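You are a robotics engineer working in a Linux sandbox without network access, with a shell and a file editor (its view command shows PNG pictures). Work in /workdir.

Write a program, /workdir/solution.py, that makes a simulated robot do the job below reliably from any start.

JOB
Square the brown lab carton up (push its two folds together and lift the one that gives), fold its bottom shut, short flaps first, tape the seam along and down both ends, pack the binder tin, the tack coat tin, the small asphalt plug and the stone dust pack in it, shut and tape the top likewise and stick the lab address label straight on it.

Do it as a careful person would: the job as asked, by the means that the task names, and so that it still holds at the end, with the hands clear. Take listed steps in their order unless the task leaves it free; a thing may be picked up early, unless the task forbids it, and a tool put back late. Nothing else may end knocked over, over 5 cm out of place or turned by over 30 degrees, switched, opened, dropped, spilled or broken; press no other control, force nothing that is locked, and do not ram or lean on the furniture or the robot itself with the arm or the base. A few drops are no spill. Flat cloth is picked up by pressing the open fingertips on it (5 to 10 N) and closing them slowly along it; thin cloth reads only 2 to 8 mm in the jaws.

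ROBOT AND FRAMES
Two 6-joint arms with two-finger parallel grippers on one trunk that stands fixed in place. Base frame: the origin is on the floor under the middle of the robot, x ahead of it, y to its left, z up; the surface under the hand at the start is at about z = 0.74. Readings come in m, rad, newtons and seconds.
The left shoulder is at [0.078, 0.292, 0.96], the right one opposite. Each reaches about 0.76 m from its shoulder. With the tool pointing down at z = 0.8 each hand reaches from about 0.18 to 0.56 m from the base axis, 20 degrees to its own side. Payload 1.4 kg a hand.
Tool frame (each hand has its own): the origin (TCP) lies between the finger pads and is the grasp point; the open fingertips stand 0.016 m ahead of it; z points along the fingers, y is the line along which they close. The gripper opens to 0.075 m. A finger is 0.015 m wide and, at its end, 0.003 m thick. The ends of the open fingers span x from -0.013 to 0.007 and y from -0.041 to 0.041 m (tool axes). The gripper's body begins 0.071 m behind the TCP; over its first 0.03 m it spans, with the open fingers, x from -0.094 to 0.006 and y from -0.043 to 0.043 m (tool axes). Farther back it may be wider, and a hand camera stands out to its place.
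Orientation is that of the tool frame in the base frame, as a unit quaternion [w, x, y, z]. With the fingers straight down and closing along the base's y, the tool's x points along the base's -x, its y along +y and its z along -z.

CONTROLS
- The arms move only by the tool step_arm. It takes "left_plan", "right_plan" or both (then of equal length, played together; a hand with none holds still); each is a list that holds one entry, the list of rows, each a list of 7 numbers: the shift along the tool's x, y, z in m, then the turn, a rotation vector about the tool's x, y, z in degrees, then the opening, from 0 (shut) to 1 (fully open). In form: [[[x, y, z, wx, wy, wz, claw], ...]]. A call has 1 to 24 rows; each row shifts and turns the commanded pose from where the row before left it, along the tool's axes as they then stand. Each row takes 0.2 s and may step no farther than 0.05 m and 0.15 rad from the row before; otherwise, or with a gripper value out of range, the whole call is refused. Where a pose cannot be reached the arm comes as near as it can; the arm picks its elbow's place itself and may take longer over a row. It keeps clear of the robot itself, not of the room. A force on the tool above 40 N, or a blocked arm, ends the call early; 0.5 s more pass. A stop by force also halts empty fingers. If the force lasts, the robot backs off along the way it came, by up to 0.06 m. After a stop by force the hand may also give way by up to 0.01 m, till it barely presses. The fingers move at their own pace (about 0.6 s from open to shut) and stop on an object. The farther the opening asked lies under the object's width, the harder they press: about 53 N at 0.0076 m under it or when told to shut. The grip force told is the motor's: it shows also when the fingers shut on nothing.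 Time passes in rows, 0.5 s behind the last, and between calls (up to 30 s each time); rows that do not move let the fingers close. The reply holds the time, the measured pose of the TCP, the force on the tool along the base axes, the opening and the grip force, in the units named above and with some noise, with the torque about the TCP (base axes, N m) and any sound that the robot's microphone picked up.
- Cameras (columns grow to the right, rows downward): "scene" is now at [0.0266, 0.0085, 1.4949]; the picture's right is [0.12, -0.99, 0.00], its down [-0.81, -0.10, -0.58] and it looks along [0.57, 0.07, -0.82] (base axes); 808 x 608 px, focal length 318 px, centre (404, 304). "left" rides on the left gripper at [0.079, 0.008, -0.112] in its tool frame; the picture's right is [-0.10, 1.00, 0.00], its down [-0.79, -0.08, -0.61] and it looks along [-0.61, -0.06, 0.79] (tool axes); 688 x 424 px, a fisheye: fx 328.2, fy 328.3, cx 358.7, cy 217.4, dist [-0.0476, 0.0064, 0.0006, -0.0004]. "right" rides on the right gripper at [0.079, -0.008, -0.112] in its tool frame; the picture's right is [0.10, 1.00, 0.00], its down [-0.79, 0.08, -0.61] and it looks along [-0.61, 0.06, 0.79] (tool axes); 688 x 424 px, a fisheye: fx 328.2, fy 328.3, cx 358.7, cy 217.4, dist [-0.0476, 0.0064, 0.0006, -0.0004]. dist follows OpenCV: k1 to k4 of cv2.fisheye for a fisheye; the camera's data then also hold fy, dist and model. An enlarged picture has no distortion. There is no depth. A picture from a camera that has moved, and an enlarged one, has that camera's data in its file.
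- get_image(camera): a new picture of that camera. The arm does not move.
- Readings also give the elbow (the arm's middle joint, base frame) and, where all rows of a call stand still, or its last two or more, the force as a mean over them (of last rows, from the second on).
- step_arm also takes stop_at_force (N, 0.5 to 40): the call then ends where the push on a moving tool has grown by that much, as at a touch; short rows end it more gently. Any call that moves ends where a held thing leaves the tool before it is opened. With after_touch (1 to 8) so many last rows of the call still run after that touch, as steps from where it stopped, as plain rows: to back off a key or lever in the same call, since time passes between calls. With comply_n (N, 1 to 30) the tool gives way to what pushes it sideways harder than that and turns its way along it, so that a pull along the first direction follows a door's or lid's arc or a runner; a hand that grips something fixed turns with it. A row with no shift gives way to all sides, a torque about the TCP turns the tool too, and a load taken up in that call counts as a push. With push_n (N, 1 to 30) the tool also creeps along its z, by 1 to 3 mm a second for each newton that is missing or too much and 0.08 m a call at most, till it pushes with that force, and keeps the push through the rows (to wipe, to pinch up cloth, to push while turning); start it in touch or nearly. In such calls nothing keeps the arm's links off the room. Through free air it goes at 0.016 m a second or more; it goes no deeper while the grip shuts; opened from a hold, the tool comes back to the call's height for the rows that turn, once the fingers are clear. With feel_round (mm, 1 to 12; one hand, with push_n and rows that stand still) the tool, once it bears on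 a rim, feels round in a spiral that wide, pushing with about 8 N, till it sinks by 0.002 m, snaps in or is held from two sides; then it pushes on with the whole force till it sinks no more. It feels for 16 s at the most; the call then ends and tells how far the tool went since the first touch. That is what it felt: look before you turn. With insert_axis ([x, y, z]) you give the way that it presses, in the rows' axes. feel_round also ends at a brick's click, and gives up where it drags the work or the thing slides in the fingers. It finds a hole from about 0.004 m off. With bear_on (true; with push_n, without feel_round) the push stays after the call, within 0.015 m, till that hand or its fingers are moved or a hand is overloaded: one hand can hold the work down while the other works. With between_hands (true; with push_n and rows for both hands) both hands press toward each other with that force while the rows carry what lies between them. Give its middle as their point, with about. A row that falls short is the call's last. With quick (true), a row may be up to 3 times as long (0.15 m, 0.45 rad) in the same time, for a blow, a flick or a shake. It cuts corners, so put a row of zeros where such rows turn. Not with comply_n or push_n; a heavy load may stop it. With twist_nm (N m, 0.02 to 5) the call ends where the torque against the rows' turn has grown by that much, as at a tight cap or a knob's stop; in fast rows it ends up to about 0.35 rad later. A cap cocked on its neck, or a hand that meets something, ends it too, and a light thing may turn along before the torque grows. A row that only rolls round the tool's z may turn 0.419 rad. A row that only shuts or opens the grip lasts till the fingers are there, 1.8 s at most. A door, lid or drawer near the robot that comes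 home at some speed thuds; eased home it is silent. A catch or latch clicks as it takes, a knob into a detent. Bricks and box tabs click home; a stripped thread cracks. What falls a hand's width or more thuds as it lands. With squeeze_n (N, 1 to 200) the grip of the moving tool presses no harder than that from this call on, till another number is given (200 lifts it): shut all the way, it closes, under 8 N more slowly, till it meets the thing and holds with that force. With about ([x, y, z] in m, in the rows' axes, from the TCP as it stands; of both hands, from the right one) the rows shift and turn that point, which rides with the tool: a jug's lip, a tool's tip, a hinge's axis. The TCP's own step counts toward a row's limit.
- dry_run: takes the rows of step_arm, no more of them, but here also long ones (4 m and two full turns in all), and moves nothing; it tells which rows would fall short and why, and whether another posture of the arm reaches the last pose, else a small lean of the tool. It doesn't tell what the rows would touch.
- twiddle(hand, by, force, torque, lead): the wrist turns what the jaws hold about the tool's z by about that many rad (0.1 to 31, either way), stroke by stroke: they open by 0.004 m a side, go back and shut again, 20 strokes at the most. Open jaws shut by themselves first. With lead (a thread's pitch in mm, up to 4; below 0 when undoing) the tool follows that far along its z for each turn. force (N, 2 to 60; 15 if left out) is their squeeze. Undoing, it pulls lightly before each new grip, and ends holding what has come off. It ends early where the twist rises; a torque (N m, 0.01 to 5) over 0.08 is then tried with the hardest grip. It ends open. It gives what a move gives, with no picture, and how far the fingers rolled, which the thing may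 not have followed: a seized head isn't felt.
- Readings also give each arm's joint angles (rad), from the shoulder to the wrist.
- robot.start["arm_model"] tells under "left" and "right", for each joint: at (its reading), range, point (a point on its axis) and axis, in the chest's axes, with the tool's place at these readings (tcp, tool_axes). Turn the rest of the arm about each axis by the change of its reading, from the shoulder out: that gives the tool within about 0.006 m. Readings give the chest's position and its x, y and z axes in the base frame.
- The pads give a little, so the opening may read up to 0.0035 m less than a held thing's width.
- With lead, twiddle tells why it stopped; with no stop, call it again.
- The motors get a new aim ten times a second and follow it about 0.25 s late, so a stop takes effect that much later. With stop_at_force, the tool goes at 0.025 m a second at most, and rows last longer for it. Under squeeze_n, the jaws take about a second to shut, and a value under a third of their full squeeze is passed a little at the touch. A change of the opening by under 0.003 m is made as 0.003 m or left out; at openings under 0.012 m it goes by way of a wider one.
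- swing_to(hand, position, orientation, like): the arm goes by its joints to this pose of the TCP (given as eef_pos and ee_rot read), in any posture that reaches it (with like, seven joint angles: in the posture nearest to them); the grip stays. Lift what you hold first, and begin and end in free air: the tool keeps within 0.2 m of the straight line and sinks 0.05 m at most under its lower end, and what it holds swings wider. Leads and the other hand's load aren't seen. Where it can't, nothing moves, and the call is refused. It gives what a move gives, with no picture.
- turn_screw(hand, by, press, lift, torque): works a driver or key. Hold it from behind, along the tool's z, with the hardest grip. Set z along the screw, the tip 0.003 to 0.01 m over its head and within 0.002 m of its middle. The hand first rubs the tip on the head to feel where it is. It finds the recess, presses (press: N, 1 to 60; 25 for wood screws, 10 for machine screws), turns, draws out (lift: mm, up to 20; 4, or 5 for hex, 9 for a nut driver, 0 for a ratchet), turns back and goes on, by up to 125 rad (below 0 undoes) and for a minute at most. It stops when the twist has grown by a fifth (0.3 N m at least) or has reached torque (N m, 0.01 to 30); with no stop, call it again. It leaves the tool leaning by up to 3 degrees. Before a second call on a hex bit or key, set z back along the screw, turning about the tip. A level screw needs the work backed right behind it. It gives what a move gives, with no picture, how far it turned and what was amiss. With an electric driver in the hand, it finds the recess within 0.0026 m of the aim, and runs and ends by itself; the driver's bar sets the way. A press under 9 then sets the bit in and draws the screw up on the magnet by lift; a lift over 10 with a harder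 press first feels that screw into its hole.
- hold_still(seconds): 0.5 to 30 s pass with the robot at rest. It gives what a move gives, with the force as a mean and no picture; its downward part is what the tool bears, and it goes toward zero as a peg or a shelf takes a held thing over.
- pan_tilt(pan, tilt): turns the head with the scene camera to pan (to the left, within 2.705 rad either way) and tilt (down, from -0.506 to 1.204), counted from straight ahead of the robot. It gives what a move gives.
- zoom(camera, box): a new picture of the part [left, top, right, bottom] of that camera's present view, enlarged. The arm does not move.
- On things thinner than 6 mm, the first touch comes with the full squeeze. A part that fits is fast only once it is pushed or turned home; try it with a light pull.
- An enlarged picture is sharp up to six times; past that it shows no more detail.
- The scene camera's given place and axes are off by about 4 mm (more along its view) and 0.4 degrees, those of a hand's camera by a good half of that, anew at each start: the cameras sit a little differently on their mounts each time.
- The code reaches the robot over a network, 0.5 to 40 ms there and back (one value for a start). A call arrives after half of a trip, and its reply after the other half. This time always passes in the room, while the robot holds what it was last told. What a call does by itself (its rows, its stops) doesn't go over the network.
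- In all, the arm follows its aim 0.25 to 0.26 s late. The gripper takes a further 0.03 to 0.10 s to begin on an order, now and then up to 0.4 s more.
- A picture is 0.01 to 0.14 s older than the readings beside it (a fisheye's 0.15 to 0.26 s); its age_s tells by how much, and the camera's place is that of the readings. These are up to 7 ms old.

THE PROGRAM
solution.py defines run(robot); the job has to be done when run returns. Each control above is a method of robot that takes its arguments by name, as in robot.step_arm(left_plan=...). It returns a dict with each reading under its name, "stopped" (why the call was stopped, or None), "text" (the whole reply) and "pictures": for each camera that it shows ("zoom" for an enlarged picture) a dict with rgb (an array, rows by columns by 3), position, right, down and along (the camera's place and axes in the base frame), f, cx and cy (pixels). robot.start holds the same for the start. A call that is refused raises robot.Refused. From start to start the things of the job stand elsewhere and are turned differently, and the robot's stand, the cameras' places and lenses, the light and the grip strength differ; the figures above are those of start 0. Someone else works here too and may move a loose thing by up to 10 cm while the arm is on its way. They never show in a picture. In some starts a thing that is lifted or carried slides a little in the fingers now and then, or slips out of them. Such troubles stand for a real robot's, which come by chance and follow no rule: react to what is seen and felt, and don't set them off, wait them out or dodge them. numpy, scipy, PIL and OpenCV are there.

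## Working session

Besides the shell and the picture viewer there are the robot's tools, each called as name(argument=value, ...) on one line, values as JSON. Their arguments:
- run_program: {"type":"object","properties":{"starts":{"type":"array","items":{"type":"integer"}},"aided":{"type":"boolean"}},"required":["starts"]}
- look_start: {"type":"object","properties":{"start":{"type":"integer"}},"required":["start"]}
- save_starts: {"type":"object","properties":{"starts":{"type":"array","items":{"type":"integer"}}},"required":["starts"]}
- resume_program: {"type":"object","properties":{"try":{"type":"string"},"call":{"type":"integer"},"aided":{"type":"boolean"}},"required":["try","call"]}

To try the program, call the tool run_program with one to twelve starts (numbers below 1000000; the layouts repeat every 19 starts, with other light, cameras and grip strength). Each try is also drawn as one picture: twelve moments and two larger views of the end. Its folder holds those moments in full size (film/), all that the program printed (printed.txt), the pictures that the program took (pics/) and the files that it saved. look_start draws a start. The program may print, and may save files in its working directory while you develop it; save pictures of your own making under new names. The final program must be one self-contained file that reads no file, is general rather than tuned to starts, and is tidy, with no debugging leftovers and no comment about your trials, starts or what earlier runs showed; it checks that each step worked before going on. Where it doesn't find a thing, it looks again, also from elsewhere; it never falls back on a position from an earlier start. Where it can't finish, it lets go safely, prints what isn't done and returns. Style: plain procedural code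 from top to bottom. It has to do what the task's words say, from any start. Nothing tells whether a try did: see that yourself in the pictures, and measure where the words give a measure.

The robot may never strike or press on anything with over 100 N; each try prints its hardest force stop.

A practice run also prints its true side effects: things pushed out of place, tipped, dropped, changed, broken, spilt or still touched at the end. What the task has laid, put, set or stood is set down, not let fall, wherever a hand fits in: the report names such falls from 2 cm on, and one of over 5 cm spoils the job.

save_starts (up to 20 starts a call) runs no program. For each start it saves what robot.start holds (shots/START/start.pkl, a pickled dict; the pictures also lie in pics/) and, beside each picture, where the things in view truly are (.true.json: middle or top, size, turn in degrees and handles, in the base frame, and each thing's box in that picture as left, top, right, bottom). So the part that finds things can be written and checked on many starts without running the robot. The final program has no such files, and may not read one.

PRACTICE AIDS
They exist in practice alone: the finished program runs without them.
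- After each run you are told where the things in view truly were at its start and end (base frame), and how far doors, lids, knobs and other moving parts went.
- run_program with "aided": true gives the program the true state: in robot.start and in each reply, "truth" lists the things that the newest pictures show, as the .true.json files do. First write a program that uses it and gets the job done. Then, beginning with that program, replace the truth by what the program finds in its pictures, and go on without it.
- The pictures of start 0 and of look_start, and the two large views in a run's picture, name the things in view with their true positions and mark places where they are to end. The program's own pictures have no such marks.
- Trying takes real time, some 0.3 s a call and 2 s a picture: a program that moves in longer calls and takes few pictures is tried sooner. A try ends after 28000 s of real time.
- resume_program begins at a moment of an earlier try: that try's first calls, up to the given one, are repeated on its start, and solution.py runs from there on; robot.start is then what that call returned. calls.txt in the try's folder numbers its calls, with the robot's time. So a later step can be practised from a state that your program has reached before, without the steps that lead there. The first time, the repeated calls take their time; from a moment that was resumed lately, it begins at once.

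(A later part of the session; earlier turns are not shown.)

View /workdir/runs/110_start254/film.png

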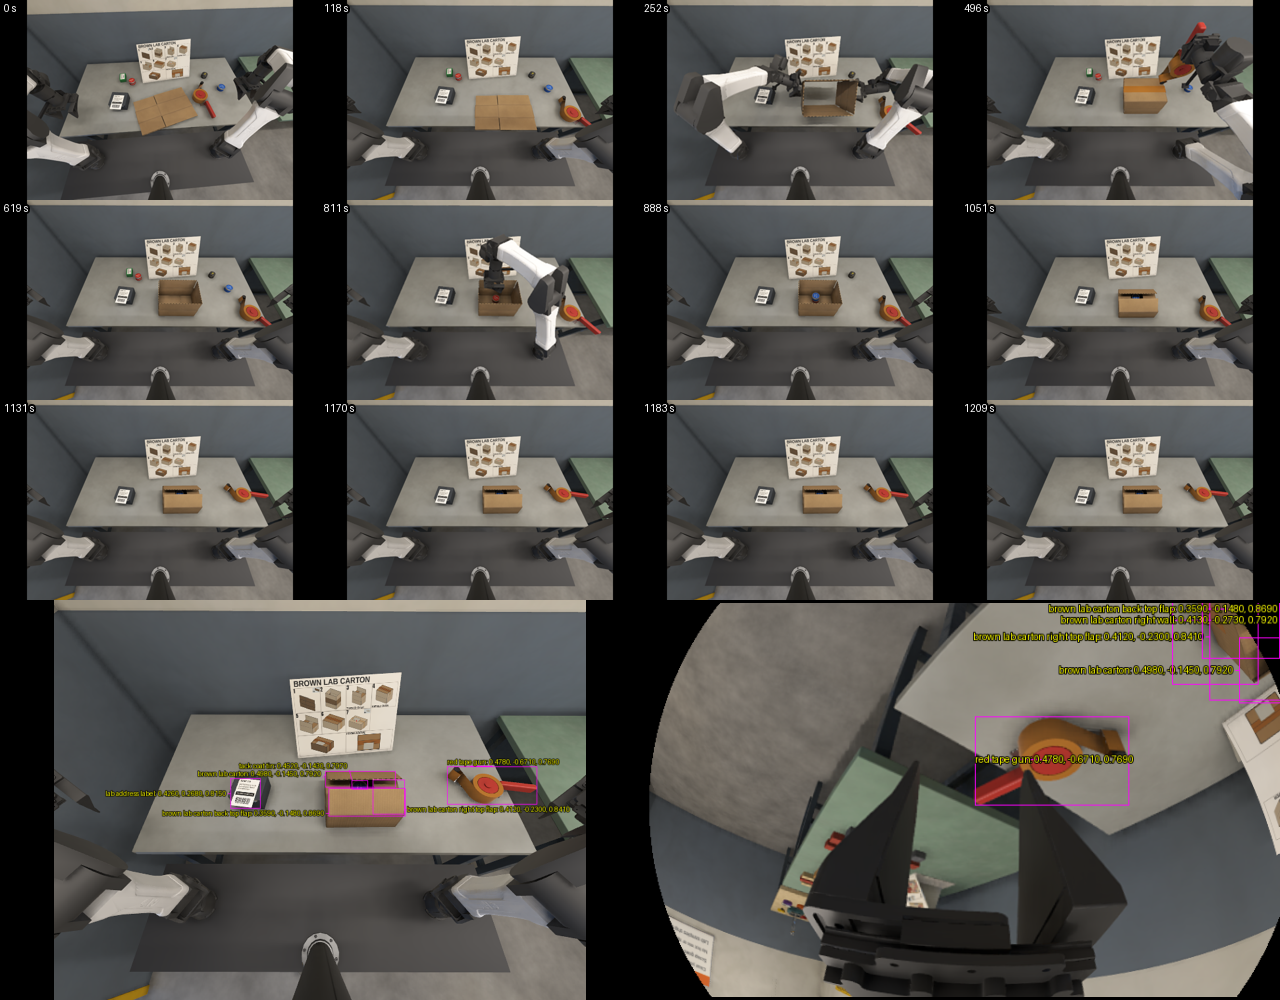

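```bash
cd /workdir; cat src/75_closing.py; awk '{printf "%s:%s:%s ", $1,$2,substr($4,1,5)}' runs/110_start254/calls.txt | cut -d' ' -f560-680
```

```text
# ---------------------------------------------------------------- folding the flaps

def set_flaps(**angles):
    carton = S.things["carton"]
    note("carton", changed(carton, upper=tuple(angles.get(name, old) for name, old in zip(("left", "right", "near", "far"), carton.upper))))


def fold_short_flaps():
    """Both at once and far into the carton, so that they spring back to level."""
    centre, u, _ = frame()
    hinges = {hand: centre - side * LONG / 2 * u + (WALL / 2 - BOARD) * Z for hand, side in SIDE.items()}

    def fingers(angle, force=0.0, off=0.0, steep=78):
        poses = {}
        for hand, side in SIDE.items():
            along, out = cos(angle) * Z + sin(angle) * side * u, sin(angle) * Z - cos(angle) * side * u
            R = leaning(side * u, -Z, np.interp(angle, (0, 110, 150), (40, 60, steep))) @ rot(Z, 180)
            touch = hinges[hand] + np.interp(angle, (90, 150), (0.06, 0.048)) * along + (0.003 + off) * out
            poses[hand] = pushing(hand, tip_at(touch, R, TIP_EDGE), -force * out, touch)
        return poses

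    travel(fingers(0, off=0.03), 0.0)
    move(together(*(fingers(angle, np.interp(angle, (30, 120), (0, 6))) for angle in (*range(0, 131, 10), 137))))
    wait(8)
    reached = [(tip(hand) - hinges[hand]) @ np.column_stack([Z, side * u]) for hand, side in SIDE.items()]
    move(together(*(fingers(angle, steep=68) for angle in range(130, 59, -10))))
    move(together({hand: moved(pose, 0.05 * Z) for hand, pose in fingers(60).items()}), 0.015)
    if min(heading(way) % 360 for way in reached) < 135:
        raise Trouble("the short flaps did not go down far enough")
    note("carton", changed(S.things["carton"], fold=90.0))
    set_flaps(left=90, right=90)


def fold_long_flap(name):
    """Both hands bear on the flap's edge and roll it down; it springs back half the way."""
    carton = see_carton()
    centre, u, v = frame()
    inward = v if name == "near" else -v
    hinge = centre + WALL / 2 * Z - (SHORT + BOARD) / 2 * inward
    pitch, bearing = (-2, np.array([-0.02, 0.005, -0.013])) if name == "near" else (28, np.array([0.01, 0.012, -0.028]))

    def fingers(angle, force=0.0, up=0.0):
        poses, slant = {}, min(8, 90 - angle)
        for hand, side in SIDE.items():
            touch = hinge + FLAP * (cos(angle) * Z + sin(angle) * inward) + up * Z - 0.055 * side * u
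            rest = tip_at(touch, rot(v, -50 * side) @ tool(carton.yaw + 90, pitch), bearing * (1, side, 1))
            poses[hand] = pushing(hand, rest, force * (sin(slant) * inward - cos(slant) * Z), touch)
        return poses

    travel(fingers(0, up=0.035), 0.0)
    move(together(fingers(0), fingers(0, 6)), 0.008)
    move(together(*(fingers(angle, 8) for angle in np.linspace(0, 90, 13)[1:])), 0.007)
    wait(6)
    short = min(tip(hand)[2] - tip_of(flat)[2] for hand, flat in fingers(90).items())
    move(together(fingers(90), *(fingers(angle, up=0.012) for angle in (80, 70, 60, 50)), fingers(40, up=0.04)), 0.015)
    if short > 0.025:
        set_flaps(left=60, right=60)
        raise Trouble(f"the {name} long flap did not go down")
    set_flaps(**{name: 50})


def fold_flaps():
    bring_carton(work_places)
    if min(S.things["carton"].upper[:2]) < 90:
        fold_short_flaps()
    for k, name in ((2, "near"), (3, "far")):
        if S.things["carton"].upper[k] < 50:
            park()
            fold_long_flap(name)


# ---------------------------------------------------------------- taping

ROLLER_RADIUS = 0.013
ABOVE = forward("left", np.array([-0.55, -0.15, 1.35, 0.3, -0.2, 1.5]))  # clear of the gun's way


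def roller_in_hand():
    load = S.held["right"]
    return load.grasp[1].T @ (level(load.thing.at, GUN_Z) + rot(Z, load.thing.yaw) @ GUN_ROLLER - load.grasp[0])


def gun_pose(point, yaw, lead, force=np.zeros(3)):
    """The right hand's aim for the roller to be at a point, the handle leading it leftward by an angle."""
    load, u = S.held["right"], toward(yaw)
    R = axes(sin(lead) * u - cos(lead) * Z, toward(yaw + 90)) @ tool(load.thing.yaw - 180).T @ load.grasp[1]
    return pushing("right", (point - R @ roller_in_hand(), R), force, point)


def taped(picture, start, end, across):
    """Whether a strip of the carton has tape on it, which is far less blue than the card on either side."""
    points = np.linspace(start, end, 16)[:, None] + np.array([-0.048, -0.011, 0.011, 0.048])[:, None] * across
    logs = np.log(sample(picture, cv2.GaussianBlur(picture.rgb.astype(np.float32), (0, 0), 1.5), points) + 4)
    warm, seen = logs[..., 0] - logs[..., 2], sample(picture, 1 - hidden(picture), points) > 0
    tape, card = warm[:, 1:3][seen[:, 1:3]], warm[:, ::3][seen[:, ::3]]
    return min(len(tape), len(card)) > 7 and np.mean(tape > np.median(card) + 0.22) > 0.85


def check_tape():
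    """The head looks at the seam, and each hand at its end of the carton."""
    park()
    carton = S.things["carton"]
    see_carton(changed(carton, upper=SHUT), changed(carton, upper=(90, 90, 50, 50)))
    centre, u, v = frame()
    middle = centre + (WALL / 2 + BOARD) * Z
    if not taped(close_up(middle, 0.16), middle - 0.115 * u, middle + 0.115 * u, v):
        raise Trouble("the seam is not taped all along")
    note("carton", changed(S.things["carton"], upper=SHUT))
    for hand, side in SIDE.items():
        edge = centre + WALL / 2 * Z - side * (LONG / 2 + BOARD) * u
        stops = viewpoints(hand, edge - 0.025 * Z, unit(0.7 * Z - side * u - 0.3 * v), 0.2, 0.3)
        for stop in islice((stop for stop in stops if side * (stop[0] + stop[1] @ LENS - edge) @ u < -0.1), 2):
            travel({hand: stop}, OPEN)
            wait(0.5)
            if taped(photo(hand), edge - 0.008 * Z, edge - 0.04 * Z, v):
                break
        else:
            raise Trouble(f"the tape does not run down the {hand} end")


def hold_long_flaps():
    """A left finger on each long flap keeps the seam shut. Gives the hand's pose without the push."""
    centre, u, _ = frame()
    rest = choose([tip_at(centre + (WALL / 2 + BOARD) * Z - back * u, leaning(u, -Z, lean) @ rot(Z, 180))
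                   for back, lean in ((0.06, 55), (0.07, 50), (0.075, 44))],
                  lambda rest: [freedom("left", moved(rest, 0.075 * Z))], "hold the long flaps", 0.03)
    travel({"left": moved(rest, 0.075 * Z)}, OPEN)
    for height, force in ((0.035, 0), (0.03, 10), (0.015, 14), (0, 15)):
        move({"left": [pushing("left", moved(rest, height * Z), -force * Z)]}, 0.008)
    if pose("left")[0][2] > rest[0][2] + 0.012:
        raise Trouble("the long flaps do not shut")
    return rest


def tape_seam():
    """Up the right wall, along the seam and down the left wall; then the tape is drawn over the blade."""
    if S.things["carton"].upper == SHUT:  # a pass that was broken off may have done it
        with suppress(Trouble):
            return check_tape()
    locate("gun")
    bring_carton(taping_places, 0.014)
    take_gun(taping_grasp(S.things["gun"]))
    regauge_gun(on_table=True)
    lift("right")
    rest = hold_long_flaps()
    resting = S.things["carton"]
    carton = see_carton(changed(resting, upper=SHUT))
    note("carton", changed(carton, upper=resting.upper))
    centre, u, v = frame()
    top, wall = WALL / 2 + BOARD + ROLLER_RADIUS, LONG / 2 + BOARD + ROLLER_RADIUS

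    def gun(along, height, lead, force=np.zeros(3), drift=0.0):
        return gun_pose(centre + along * u + height * Z + drift * v, carton.yaw, lead, force)

    def press(along, height, lead, drift=0.0):
        return gun(along + 0.002, top + height, lead, 6 * u - 0.5 * Z, drift)

    def reached():
        p, R = pose("right")
        return (p + R @ roller_in_hand() - centre) @ u

    def roll(step, *stops):
        move({"right": list(stops)}, step, 0.05)
        check_load("right")

    def brace(style, up=0.0, force=0.0):
        point = centre + (WALL / 2 + BOARD + up) * Z + style[0] * u + style[1] * v
        return pushing("left", tip_at(point, tool(heading(point - base("left")), 27, 103, style[2])), -force * (Z + u / 4))

    def measures(option):
        drop, lead, *style = option
        for right in (gun(-0.152, top - 0.043, lead), gun(-0.165, top - 0.08, lead - drop)):
            yield room("right", right, obstacles(["carton"])) + 0.008
        for left, right in product((brace(style, 0, 8.8), brace(style, 0.03)),
                                   (gun(-0.157, top - 0.021, lead), press(0.004 - wall, -0.076, lead - drop))):
            yield min(between_arms({"left": left, "right": right}, loads=False), 0.4 * freedom("left", left))
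        yield between_arms({"left": brace(style), "right": gun(-0.15, top - 0.021, lead)}) + 0.01

    drop, lead, *style = choose(product((0, 7, 14), (85, 92, 98), (-0.02, -0.045, 0), (-0.012, -0.035, 0.035), (-20, -10)),
                                measures, "tape the left wall", 0.025)
    halfway = choose((0.02, 0.03, 0.04, 0.05), lambda along: [between_arms(
        {"left": S.aim["left"], "right": gun(along, top, -5, -9 * Z - u)}, loads=False)], "tape the seam", -0.004, -0.012)
    travel({"right": gun(wall + 0.035, -0.014, -5)})
    regauge_gun()
    S.heard = ""
    roll(0.006, gun(wall + 0.02, -0.014, -5), gun(wall, -0.014, -5, -4 * u))
    roll(0.004, gun(wall, 0.031, -5, 0.5 * Z - 4 * u), gun(wall - 0.004, top, -5, 0.5 * Z - 1.5 * u))
    if "rip" not in S.heard:
        raise Trouble("the tape did not stick to the carton")
    roll(0.005, gun(0.114, top + 0.005, -5, drift=0.008))  # a push makes the roller drift toward the robot
    regauge_gun()
    roll(0.005, gun(0.113, top - 0.004, -5, drift=0.01), gun(0.11, top, -5, -8 * Z, 0.01))
    roll(0.006, gun(halfway, top, -5, -9 * Z - u, 0.006))
    note("carton", carton)
    move({"left": [moved(rest, 0.01 * Z), moved(rest, 0.06 * Z - 0.05 * u)]}, 0.012)
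    travel({"left": ABOVE}, 0.0)
    regauge_gun()
    roll(0.008, gun(-0.04, top, 35, -8 * Z - u))
    roll(0.008, gun(-0.105, top, 85, -6 * Z))
    roll(0.004, gun(-0.15, top - 0.003, lead, -3.5 * Z))
    roll(0.004, gun(-0.157, top - 0.021, lead))
    travel({"left": brace(style, 0.03)})
    move({"left": [brace(style), brace(style, 0, 8.8)]}, 0.008)
    regauge_gun()
    roll(0.004, gun(-0.152, top - 0.043, lead, drift=0.006))
    roll(0.004, gun(0.004 - wall, top - 0.043, lead, drift=0.006), press(0.004 - wall, -0.043, lead, 0.006))
    felt = np.clip(reached(), -wall, 0.02 - wall)
    roll(0.004, press(felt, -0.043, lead, 0.006), press(felt, -0.076, lead - drop, 0.002))
    roll(0.006, gun(-0.165, top - 0.08, lead - drop))
    move({"left": [brace(style, 0.03)]})
    park("left")
    roll(0.012, gun(-0.175, 0.01, 35), gun(-0.17, 0.11, 22))
    roll(0.018, gun(0.1, 0.11, 0))
    regauge_gun()
    put_down("right", S.held["right"].thing)
    check_tape()
560:940.9:step_ 561:941.8:step_ 562:942.9:step_ 563:944.2:step_ 564:945.2:step_ 565:946.7:step_ 566:948.6:step_ 567:951.5:step_ 568:956.3:step_ 569:957.1:swing 570:957.1:zoom 571:957.2:get_i 572:957.4:zoom 573:962.7:step_ 574:968.0:step_ 575:969.9:step_ 576:978.4:hold_ 577:982.3:step_ 578:983.6:step_ 579:988.8:step_ 580:989.5:swing 581:990.2:swing 582:990.2:zoom 583:995.1:step_ 584:997.6:step_ 585:1003.0:step_ 586:1003.7:step_ 587:1010.2:hold_ 588:1013.2:step_ 589:1018.0:step_ 590:1018.7:swing 591:1019.4:swing 592:1019.4:zoom 593:1024.9:step_ 594:1028.0:step_ 595:1033.4:step_ 596:1034.3:step_ 597:1040.8:hold_ 598:1044.0:step_ 599:1049.2:step_ 600:1049.9:swing 601:1050.6:swing 602:1050.6:get_i 603:1050.8:zoom 604:1050.9:get_i 605:1051.1:zoom 606:1057.0:step_ 607:1057.9:step_ 608:1060.4:step_ 609:1062.8:step_ 610:1064.0:step_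 611:1066.5:step_ 612:1071.2:step_ 613:1071.9:swing 614:1072.6:swing 615:1072.6:get_i 616:1072.8:zoom 617:1075.9:step_ 618:1076.9:hold_ 619:1077.0:get_i 620:1078.3:step_ 621:1079.0:step_ 622:1080.9:step_ 623:1081.6:step_ 624:1082.5:step_ 625:1083.2:step_ 626:1083.9:step_ 627:1085.6:step_ 628:1087.0:hold_ 629:1087.0:get_i 630:1088.7:step_ 631:1094.2:step_ 632:1095.8:step_ 633:1098.1:step_ 634:1099.6:step_ 635:1100.7:step_ 636:1100.8:zoom 637:1105.5:step_ 638:1106.3:swing 639:1107.0:swing 640:1109.3:step_ 641:1114.5:step_ 642:1115.2:swing 643:1117.6:step_ 644:1118.3:swing 645:1118.4:get_i 646:1118.6:zoom 647:1118.8:zoom 648:1118.9:get_i 649:1119.1:zoom 650:1122.0:step_ 651:1123.0:hold_ 652:1123.0:get_i 653:1124.2:step_ 654:1128.1:step_ 655:1130.4:step_ 656:1131.1:swing 657:1131.2:get_i 658:1131.3:zoom 659:1131.5:get_i 660:1131.7:zoom 661:1134.5:step_ 662:1135.5:hold_ 663:1135.5:get_i 664:1136.8:step_ 665:1140.7:step_ 666:1143.0:step_ 667:1143.8:swing 668:1143.8:get_i 669:1144.0:zoom 670:1144.1:get_i 671:1144.3:zoom 672:1147.1:step_ 673:1148.1:hold_ 674:1148.1:get_i 675:1149.4:step_ 676:1153.3:step_ 677:1155.7:step_ 678:1156.4:swing 679:1156.4:get_i 680:1156.6:zoom
```

```bash
cd /workdir; awk '{printf "%s:%s:%s ", $1,$2,substr($4,1,4)}' runs/110_start256/calls.txt | cut -d' ' -f195-330; ls runs/110_start256/film; awk '{printf "%s:%s:%s ", $1,$2,substr($4,1,4)}' runs/110_start256/calls.txt | cut -d' ' -f545-680
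```

```text
195:298.1:swin 196:298.1:zoom 197:302.9:step 198:305.4:step 199:310.7:step 200:311.5:step 201:318.0:hold 202:320.9:step 203:325.7:step 204:326.5:swin 205:327.2:swin 206:327.2:zoom 207:332.7:step 208:335.8:step 209:341.2:step 210:342.1:step 211:348.6:hold 212:352.0:step 213:357.2:step 214:357.9:swin 215:358.6:swin 216:358.7:get_ 217:359.2:zoom 218:359.4:get_ 219:359.9:zoom 220:364.7:step 221:367.6:step 222:369.2:step 223:370.3:step 224:373.2:step 225:378.1:step 226:378.8:swin 227:379.5:swin 228:379.5:get_ 229:380.1:zoom 230:383.4:step 231:384.4:hold 232:384.4:get_ 233:385.6:step 234:386.4:step 235:388.3:step 236:389.0:step 237:390.6:step 238:391.9:hold 239:391.9:get_ 240:393.9:step 241:399.1:step 242:400.6:step 243:403.0:step 244:404.5:step 245:405.6:step 246:405.6:zoom 247:411.9:step 248:416.2:step 249:416.2:get_ 250:419.0:step 251:424.3:step 252:425.6:step 253:425.7:get_ 254:430.1:step 255:433.6:step 256:437.1:step 257:440.3:step 258:440.3:get_ 259:445.7:step 260:447.0:step 261:452.4:step 262:453.1:step 263:456.2:step 264:457.4:step 265:460.6:step 266:464.1:step 267:464.1:get_ 268:466.2:step 269:469.2:step 270:472.1:step 271:475.1:step 272:478.0:step 273:483.6:step 274:485.9:step 275:486.6:swin 276:492.0:step 277:493.9:step 278:498.4:step 279:498.4:get_ 280:504.3:step 281:509.4:step 282:510.5:step 283:511.8:step 284:512.8:step 285:514.3:step 286:515.8:step 287:519.0:step 288:519.7:swin 289:519.7:zoom 290:520.0:zoom 291:524.0:step 292:525.0:hold 293:525.0:get_ 294:529.9:step 295:530.9:hold 296:530.9:get_ 297:535.7:step 298:536.5:swin 299:537.2:swin 300:537.2:get_ 301:537.8:zoom 302:543.5:step 303:546.6:step 304:552.0:step 305:555.5:step 306:557.1:step 307:559.6:step 308:564.4:step 309:565.1:swin 310:565.8:swin 311:565.9:get_ 312:566.4:zoom 313:572.4:step 314:575.5:step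 315:580.9:step 316:584.4:step 317:586.0:step 318:588.7:step 319:593.5:step 320:594.2:swin 321:594.9:swin 322:594.9:get_ 323:595.4:zoom 324:595.7:get_ 325:596.1:zoom 326:596.2:get_ 327:596.7:zoom 328:602.3:step 329:603.3:hold 330:603.3:get_
00_0s.png
01_81s.png
02_145s.png
03_341s.png
04_472s.png
05_596s.png
06_781s.png
07_864s.png
08_986s.png
09_1103s.png
10_1277s.png
11_1327s.png
545:924.6:step 546:927.5:step 547:932.3:step 548:933.0:swin 549:933.0:zoom 550:933.1:get_ 551:933.3:zoom 552:938.6:step 553:944.0:step 554:945.7:step 555:954.2:hold 556:958.2:step 557:959.5:step 558:964.3:step 559:965.0:swin 560:965.8:swin 561:965.8:zoom 562:970.7:step 563:973.2:step 564:978.6:step 565:979.3:step 566:985.9:hold 567:988.8:step 568:993.6:step 569:994.3:swin 570:995.0:swin 571:995.1:zoom 572:1000.6:step 573:1003.7:step 574:1009.1:step 575:1010.0:step 576:1016.5:hold 577:1019.7:step 578:1024.9:step 579:1025.6:swin 580:1026.3:swin 581:1026.4:get_ 582:1026.5:zoom 583:1026.7:get_ 584:1026.9:zoom 585:1031.9:step 586:1034.9:step 587:1036.4:step 588:1037.5:step 589:1040.5:step 590:1045.3:step 591:1046.0:swin 592:1046.7:swin 593:1046.7:get_ 594:1046.9:zoom 595:1050.2:step 596:1051.2:hold 597:1051.2:get_ 598:1052.4:step 599:1053.1:step 600:1055.1:step 601:1056.6:step 602:1057.9:hold 603:1057.9:get_ 604:1059.9:step 605:1065.3:step 606:1066.9:step 607:1069.2:step 608:1070.7:step 609:1071.8:step 610:1071.9:zoom 611:1077.9:step 612:1082.2:step 613:1082.2:get_ 614:1085.2:step 615:1090.6:step 616:1091.9:step 617:1092.0:get_ 618:1096.5:step 619:1099.8:step 620:1103.4:step 621:1107.2:step 622:1107.2:get_ 623:1112.6:step 624:1113.9:step 625:1119.2:step 626:1120.0:step 627:1122.9:step 628:1124.0:step 629:1127.8:step 630:1131.6:step 631:1131.6:get_ 632:1133.5:step 633:1136.8:step 634:1138.3:step 635:1141.5:step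 636:1142.2:swin 637:1142.9:swin 638:1145.3:step 639:1150.7:step 640:1152.5:step 641:1153.2:swin 642:1155.7:step 643:1161.7:step 644:1167.0:step 645:1172.3:step 646:1173.7:step 647:1174.8:step 648:1176.1:step 649:1177.0:step 650:1178.6:step 651:1180.1:step 652:1183.3:step 653:1184.0:swin 654:1184.0:zoom 655:1184.2:zoom 656:1188.9:step 657:1189.9:hold 658:1189.9:get_ 659:1193.7:step 660:1194.7:hold 661:1194.8:get_ 662:1199.4:step 663:1200.1:swin 664:1200.8:swin 665:1200.8:get_ 666:1201.1:zoom 667:1203.5:step 668:1204.5:hold 669:1204.5:get_ 670:1206.2:step 671:1206.9:step 672:1210.8:step 673:1212.1:step 674:1213.1:step 675:1214.4:step 676:1215.2:step 677:1216.2:step 678:1217.5:step 679:1221.2:step 680:1223.4:step
```

View /workdir/runs/110_start255/film.png

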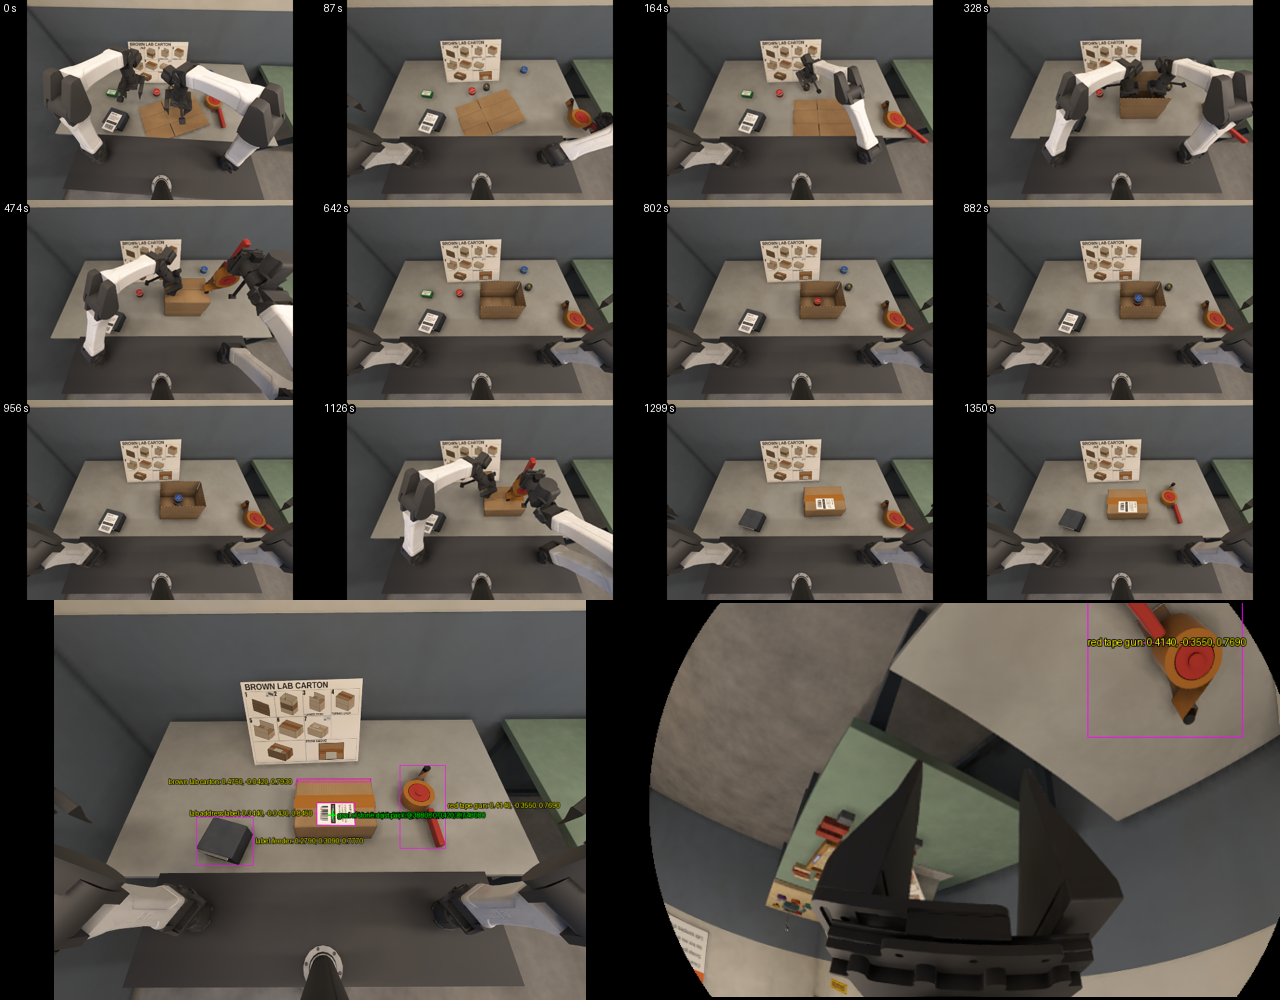

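```bash
cd /workdir; cat src/70_turning.py | sed -n 1,130p; python3 dev/mock2.py 9 2>&1 | grep -i "tape\|== " | head
```

```text
# ---------------------------------------------------------------- carrying and turning the carton

TIP_EDGE = 0.007 * X  # the fingertips' edge on the camera's side
CLASP_FORCE = 11


def quartered(carton):
    """The carton after a quarter turn that takes its near side up."""
    if carton.stance != "lying":
        return changed(carton, stance="lying", upper=carton.lower, lower=carton.upper)
    return changed(carton, stance="upright" if carton.lower == SHUT else "on flaps")


def clasp(hand, hold, stop, out=0.0, force=0.0):
    """Open fingertips on an end wall at a stop of the carton's flight. They hold only if they lean less than 45."""
    (swing, lean, roll), (point, yaw, done) = hold, stop
    inward = SIDE[hand] * toward(yaw)
    R = leaning(inward, sin(swing - done) * toward(yaw + 90) - cos(swing - done) * Z, lean) @ rot(Z, roll)
    touch = point - inward * (LONG / 2 + BOARD + out)
    return pushing(hand, tip_at(touch, R, cos(roll) * TIP_EDGE), force * inward, touch)


def flight(carton, target, turn, offset):
    """The carton's way just over the table: the point that the hands hold, the yaw and the turn so far."""
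    centre, u, v = frame(carton)
    held = centre + offset[0] * v + offset[1] * Z
    profile = (np.vstack([corners(a) for a in shape("carton", carton)]) - held) @ np.column_stack([v, Z])
    end = carton_centre(target) + (offset[0] * cos(turn) + offset[1] * sin(turn)) * toward(target.yaw + 90)
    stops = []
    for share in np.linspace(0, 1, 19 if turn else 5):
        depth = (profile @ [sin(turn * share), -cos(turn * share)]).max()
        stops.append((level(held + (end - held) * share, TABLE + depth),
                      carton.yaw + (target.yaw - carton.yaw) * share, turn * share))
    return stops


def carry_carton(targets, turn=0):
    """Between both hands to the first of some places that has room, with a quarter turn if asked."""
    carton, others, here = S.things["carton"], obstacles(["carton"]), obstacles()
    rise = (0.025 if turn else 0.012) * Z
    holds = list(product((58, 50, 66, 42) if turn else (0, 15, -15, 30, -30, 45, -45), (35, 30, 38), (0, 180)))
    if not turn:
        offsets = [(0, 0)] if carton.stance == "on flaps" else [(0, 0.025), (0, 0.037)]
    elif carton.stance == "lying":
        offsets = [(-0.022 * (carton.lower == SHUT), up) for up in (0.03, 0.04, 0.015)]
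    else:
        offsets = [(0, 0), (-0.02, 0)]

    def best_hold(hand, target, offset):
        stops, there = flight(carton, target, turn, offset), obstacles(carton=target)

        def measures(hold):
            for stop, world in ((stops[0], here), (stops[-1], there)):
                yield room(hand, clasp(hand, hold, stop, 0.02), world, OPEN)
                yield room(hand, clasp(hand, hold, stop), others, OPEN)
                yield 0.4 * freedom(hand, clasp(hand, hold, stop, 0, CLASP_FORCE)) + 0.004
            yield from (room(hand, moved(clasp(hand, hold, stop), rise), others, OPEN) for stop in stops[1::4])
        return roomiest(holds, measures, 0.01)

    def measures(option):
        yield spacing("carton", option[0]) - 0.005
        yield from (best_hold(hand, *option)[1] for hand in SIDE)

    target, offset = choose(product(targets, offsets), measures, "carry the carton", 0.007)
    stops, chosen = flight(carton, target, turn, offset), {hand: best_hold(hand, target, offset)[0] for hand in SIDE}

    def hands(stop, up=0.0, out=0.0, force=0.0):
        return {hand: moved(clasp(hand, hold, stop, out, force), up * rise) for hand, hold in chosen.items()}

    def check():
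        if abs(np.linalg.norm(tip("left") - tip("right")) - LONG - 0.012) > 0.022:
            raise Trouble("the carton is not between the hands")

    travel(hands(stops[0], out=0.03), OPEN)
    move(together(hands(stops[0], out=0.01), hands(stops[0]), hands(stops[0], force=CLASP_FORCE)), 0.008)
    check()
    move(together(*(hands(stop, 1, force=CLASP_FORCE) for stop in stops)), 0.012)
    move(together(hands(stops[-1], force=CLASP_FORCE)), 0.005)
    note("carton", target)
    check()
    move(together(hands(stops[-1], force=5), hands(stops[-1]), hands(stops[-1], out=0.03)), 0.008)
    return target


def places(carton, x, y, spread=0.02):
    """Places for the carton round a wanted one, the nearest first."""
    steps = sorted(product((0, -1, 1, -2), (0, -1, 1, -2, 2)), key=lambda step: np.hypot(*step))
    return [changed(carton, at=np.array([x, y]) + spread * np.array(step), yaw=-90.0, fold=90.0) for step in steps
            if x + spread * step[0] > S.table[0] + 0.095]


def work_places(carton):
    return places(carton, max(0.39, S.table[0] + 0.125), -0.12)


def taping_places(carton):
    return places(carton, 0.41, -0.15)


def turning_places(carton):
    return work_places(carton)[:1] + [changed(place, yaw=yaw) for y, yaw in ((-0.08, -90.0), (-0.12, -102.0))
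                                      for place in places(carton, max(0.37, S.table[0] + 0.125), y)[:9]]


def bring_carton(targets, tolerance=0.025):
    """See to it that the carton stands square to the robot at one of some places."""
    tried = []
    for _ in range(3):
        survey()
        carton = see_carton()
        wanted = choose(targets(carton), lambda place: [spacing("carton", place)], "put the carton", 0.017)
        if any(apart(carton.at, place.at) < tolerance and abs(carton.yaw - place.yaw) < 200 * tolerance for place in (wanted, *tried)):
            return carton
        tried.append(carry_carton([place for place in targets(carton) if apart(place.at, wanted.at) < tolerance]))
    raise Trouble("the carton does not stay where it is put")


def turn_carton(stance):
    for _ in range(4):
        survey()
        guesses = [S.things["carton"]]
        for _ in range(3):
            guesses.append(quartered(guesses[-1]))
        carton = see_carton(*guesses)
        if carton.stance == stance:
            return
        carry_carton(turning_places(quartered(carton)), 90)
    raise Trouble("the carton does not stand")


== 9: t=1193 calls=502 pics=118 cpu=21.2 take_gun/take right gun -0; take_item/take left stone dust pack 1; take_item/take right tack coat tin 1; take_item/take right stone dust pack -3; take_item/take right binder tin 0; stick_label/take_label left label -0
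```

```bash
cd /workdir; cat dev/mock2.py; cat dev/mock_stubs.py
```

```text
"""kinematic mock of the real program: python3 dev/mock2.py 0 1 2 ... ; perception is replaced by the truth"""
import sys,glob,pickle,time,traceback,collections,numpy as np
sys.path.insert(0,'/workdir/dev')
from layouts import truth
np.set_printoptions(precision=3,suppress=True,linewidth=200)
for f in sorted(glob.glob('/workdir/src/[0-9]*.py')): exec(compile(open(f).read(),f,'exec'))
NAMES={'gun':'red tape gun','label':'lab address label'}
def cloud3(*a):
    p,l,j=arm_cloud(*a); return np.vstack([p,l]),np.r_[np.zeros(len(p)),np.full(len(l),0.036)],j
class Mock:
    class Refused(Exception): pass
    def __init__(s,n):
        s.start=pickle.load(open(f'/workdir/shots/{n}/start.pkl','rb')); s.T=truth(n)
        f=f'/workdir/runs/070_start{n}/b.pkl'
        if n in(4,8,13,17): s.T.update({t['name']:t for t in pickle.load(open(f,'rb'))['truth']})
        if n==15: s.T['red tape gun']=dict(centre=[0.37,-0.275,0.769],yaw=10)
        s.r={k:v for k,v in s.start.items() if k not in('pictures','truth')}; s.P={h:read_pose(s.r,h) for h in SIDE}; s.low={}; s.calls=0; s.pics=0
    def reply(s,dt=0.0,**k):
        s.r['time']+=dt; s.calls+=1
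        for h in SIDE: s.r[h+'_eef_pos']=list(s.P[h][0]); s.r[h+'_ee_rot']=list(np.roll(Rotation.from_matrix(s.P[h][1]).as_quat(),1))
        return {**s.r,'text':'','stopped':None,**k}
    def mark(s,what,value):
        names=[f.name for f in traceback.extract_stack() if '/src/' in f.filename and f.name not in('run','attempt','play','ask','move','shift','travel','<listcomp>','park','settle','grip')]
        key=('/'.join(names[-2:]),what)
        s.low[key]=min(s.low.get(key,1),value)
    def step_arm(s,**kw):
        pl={h:kw[h+'_plan'][0] for h in SIDE if h+'_plan' in kw}; n=len(next(iter(pl.values())))
        assert all(len(r)==n for r in pl.values()) and 1<=n<=24
        for i in range(n):
            for h,rows in pl.items():
                r=np.array(rows[i]); assert np.linalg.norm(r[:3])<=0.05 and np.linalg.norm(np.radians(r[3:6]))<=0.15 and 0<=r[6]<=1
                p,R=s.P[h]; s.P[h]=(p+R@r[:3],R@turned(np.radians(r[3:6]))); s.r[h+'_grip_width']=max(0.075*r[6],s.between(h))
                if CHECK and (i%2 or i==n-1):
                    pts,rad,_=cloud3(h,s.P[h] if not NOISE else true_pose(h,inverse(h,s.P[h]),S.error[h]),s.r[h+'_grip_width']+0.008*(s.between(h)>0))
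                    s.mark(h+' body',(gaps(stacked(BODY),pts)-rad).min())
                    for name,th in S.things.items():
                        if name!='carton' and not(NOISE and any(f.name in('take','take_label','drag_item') for f in traceback.extract_stack()) and name!='feeder') and name not in [l.name for l in S.held.values() if l]: s.mark(h+' '+name,(gaps(stacked(shape(name,th)),pts)-rad).min())
            if CHECK and (i%2 or i==n-1):
                d=raw_arms(s.P,False); fr=[x for x in traceback.extract_stack() if '/src/' in x.filename]
                s.mark('arms'+(' L%d %s'%([x for x in fr if x.name in('tape_seam','lay_label','fold_short_flaps','fold_long_flap','carry_carton') or x is fr[1]][-1].lineno,nearest(s.P)) if d<0.003 else ''),d)
        return s.reply(0.2*n+0.5,stopped='touch' if 'stop_at_force' in kw else None)
    def between(s,h): return 0.0
    def hold_still(s,seconds): return s.reply(seconds)
    def pan_tilt(s,pan,tilt): return s.reply(1)
    def swing_to(s,hand,position,orientation,like):
        s.P[hand]=(np.array(position),Rotation.from_quat(np.roll(orientation,-1)).as_matrix()); return s.reply(1)
def photo(camera): S.robot.pics+=1
def close_up(*a): S.robot.pics+=1
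def corrected(p,e): return p
def noisy():
    if not NOISE: return S.error
    g=S.robot.rng; e=dict(S.error)
    for h in SIDE: e[h]=np.r_[np.radians(g.uniform(-1,1,6)*[0.7,1.2,0.7,6,4,4.5]),g.uniform(-1,1,3)*[0.016,0.005,0.006],np.zeros(6)]
    return e
NOISE=next((int(a[2:]) for a in sys.argv if a.startswith('-n')),0)
def solve_errors(ref,pics): return noisy(),S.things['poster'],['left','right']*10
def look_round():
    park(); T=S.robot.T; t=T['brown lab carton inside']; a=t['yaw']; at=(np.array(t['top'])+0.0445*toward(a+90)+0.085*toward(a))[:2]
    front,mid=TABLES[S.robot.n]; S.table=np.array([front,front+0.7,mid-0.7,mid+0.7]); S.overview=None
    S.things={'poster':SimpleNamespace(at=np.array([front+0.46,mid]),yaw=0.0,lean=30.0),'carton':SimpleNamespace(at=at,yaw=a,stance='lying',fold=2.0,upper=(0,0,0,0),lower=(0,0,0,0))}
    for n in('gun','label',*ITEMS):
        t=T[NAMES.get(n,n)]; note(n,SimpleNamespace(at=np.array(t['centre'][:2]),yaw=t['yaw']+90*(n=='label')))
TABLES=pickle.load(open('/workdir/dev/tables.pkl','rb'))
exec(open('/workdir/dev/mock_stubs.py').read())
import inspect
def nearest(P):
    cl=[]
    for hand in SIDE:
        points,radii,joints=cloud3(hand,P[hand],None,False)
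        names=sum([[nm]*len(b) for nm,b in zip(('f','f','plate','b1','b2','cam','stalk'),hand_blocks(0.0))],[])+['fore']*8+['wr']*3+['up']*14
        cl.append((np.vstack([points,np.linspace(joints[1],joints[2],14)]),np.r_[radii,np.full(14,0.027)],names))
    (a,ra,na),(b,rb,nb)=cl; D=cdist(a,b)-ra[:,None]-rb; i,j=np.unravel_index(D.argmin(),D.shape); return na[i]+'-'+nb[j]
exec(inspect.getsource(whole_arm).replace("whole_arm","raw_arm").replace("command(hand, aim)","aim")); exec(inspect.getsource(between_arms).replace("between_arms","raw_arms").replace("whole_arm","raw_arm"))
_play=play
def play(paths,**k):
    if '-a' in sys.argv and len(paths)==2 and any(x.name=='fold_short_flaps' for x in traceback.extract_stack()): print([round(1000*between_arms({h:p[min(k,len(p)-1)] for h,p in paths.items()})) for k in range(len(paths['left']))][-12:])
    for h,p in paths.items():
        for a in p[::2]+p[-1:]: S.robot.mark(h+' limit',0.1*freedom(h,eased(h,a))+0.004)
        if '-l' in sys.argv:
            f=[freedom(h,eased(h,a)) for a in p]; i=int(np.argmin(f))
            if f[i]<-0.02: print('  limit',h,'%.2f'%f[i],i,len(p),p[i][0],inverse(h,p[i]),[(x.name,x.lineno) for x in traceback.extract_stack() if '/src/' in x.filename][2:5])
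    return _play(paths,**k)
CHECK='-q' not in sys.argv
if __name__=='__main__':
  for n in [int(a) for a in sys.argv[1:] if a.isdigit()] or range(19):
    M=Mock(n); M.n=n; M.rng=np.random.default_rng(n+100*NOISE); t0=time.process_time()
    try: run(M)
    except Exception: print(''.join(traceback.format_exc().splitlines(True)[-7:]))
    print(f"== {n}: t={M.r['time']:.0f} calls={M.calls} pics={M.pics} cpu={time.process_time()-t0:.1f}",'; '.join(f'{a} {b} {v*1000:.0f}' for (a,b),v in M.low.items() if v<0.003))
def survey(): park()
def seen_from_head(name,guess): S.robot.pics+=1; return changed(guess) if name in S.things else None
def aimed(*a): return None
def match(v,c,pf,start,*a): return SimpleNamespace(share=1,score=1,numbers=start)
def spot(hand,name): S.robot.pics+=1; return S.things[name]
def see_carton(*g):
    S.robot.pics+=1; c=g[0] if g else S.things['carton']
    if NOISE and not getattr(c,'shaken',None)==tuple(c.at): c=changed(c,at=c.at+S.robot.rng.uniform(-0.008,0.008,2),yaw=c.yaw+S.robot.rng.uniform(-2.2,2.2)); c.shaken=tuple(c.at)
    return note('carton',c)
def regauge_gun(*a,**k): S.robot.pics+=1
def taped(*a): return True
_pb=press_between
def press_between(poses,force): _pb(poses,0 if force<14 else force)
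_clasp=clasp
def check_load(hand): pass
_take=take
def take(hand,name,grasp,opening,size,*a):
    S.robot.between=lambda h: size[0] if h==hand else 0.0
    _take(hand,name,grasp,opening,size,*a)
_put=put_down
def put_down(hand,t): _put(hand,t); S.robot.between=lambda h:0.0
_Trouble=Trouble
SOFT=('missed','not between','did not stick','not cut','far enough')
import re as _re
def soften(fname):
    import inspect
    src=inspect.getsource(globals()[fname])
    for w in SOFT: src=_re.sub(r'raise Trouble\(f?"[^"]*%s[^"]*"\)'%w,'pass',src)
    exec(compile(src,'/src/'+fname,'exec'),globals())
for n_ in('break_folds','carry_carton','tape_seam','fold_short_flaps'): soften(n_)
_choose=choose
def choose(options,measure,what,enough=0.012,least=0.0):
    o,free=roomiest(options,measure,enough)
    if free<min(enough,0.008) or VERB or 'left wall' in what and NOISE: print('   choose',what,round(free*1000),brief(o) if VERB or 'left wall' in what else '')
    if free<least: raise Trouble('no room to '+what)
    return o
VERB='-v' in sys.argv
def brief(o):
    if isinstance(o,SimpleNamespace): return '(%.2f %.2f %.0f)'%(*o.at[:2],o.yaw)
    if isinstance(o,np.ndarray): return str(o.round(3)) if o.ndim==1 else 'z'+str(o[:,2].round(2))
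    if isinstance(o,(tuple,list)): return '['+' '.join(map(brief,o))+']'
    return str(o)
def attempt(step,*a):
    t=time.process_time(); t0=S.reply['time']; step(*a)
    if VERB: print(step.__name__,*a,'cpu %.1f sim %.0f'%(time.process_time()-t,S.reply['time']-t0))
    return True
STEPS=[(w,globals()[f.__name__],*a) for w,f,*a in STEPS]
_lower=lower
def lower(hand,goal,opening): _lower(hand,goal,opening); S.robot.between=lambda h:0.0
def burden(hand,q): return np.zeros(6)
```

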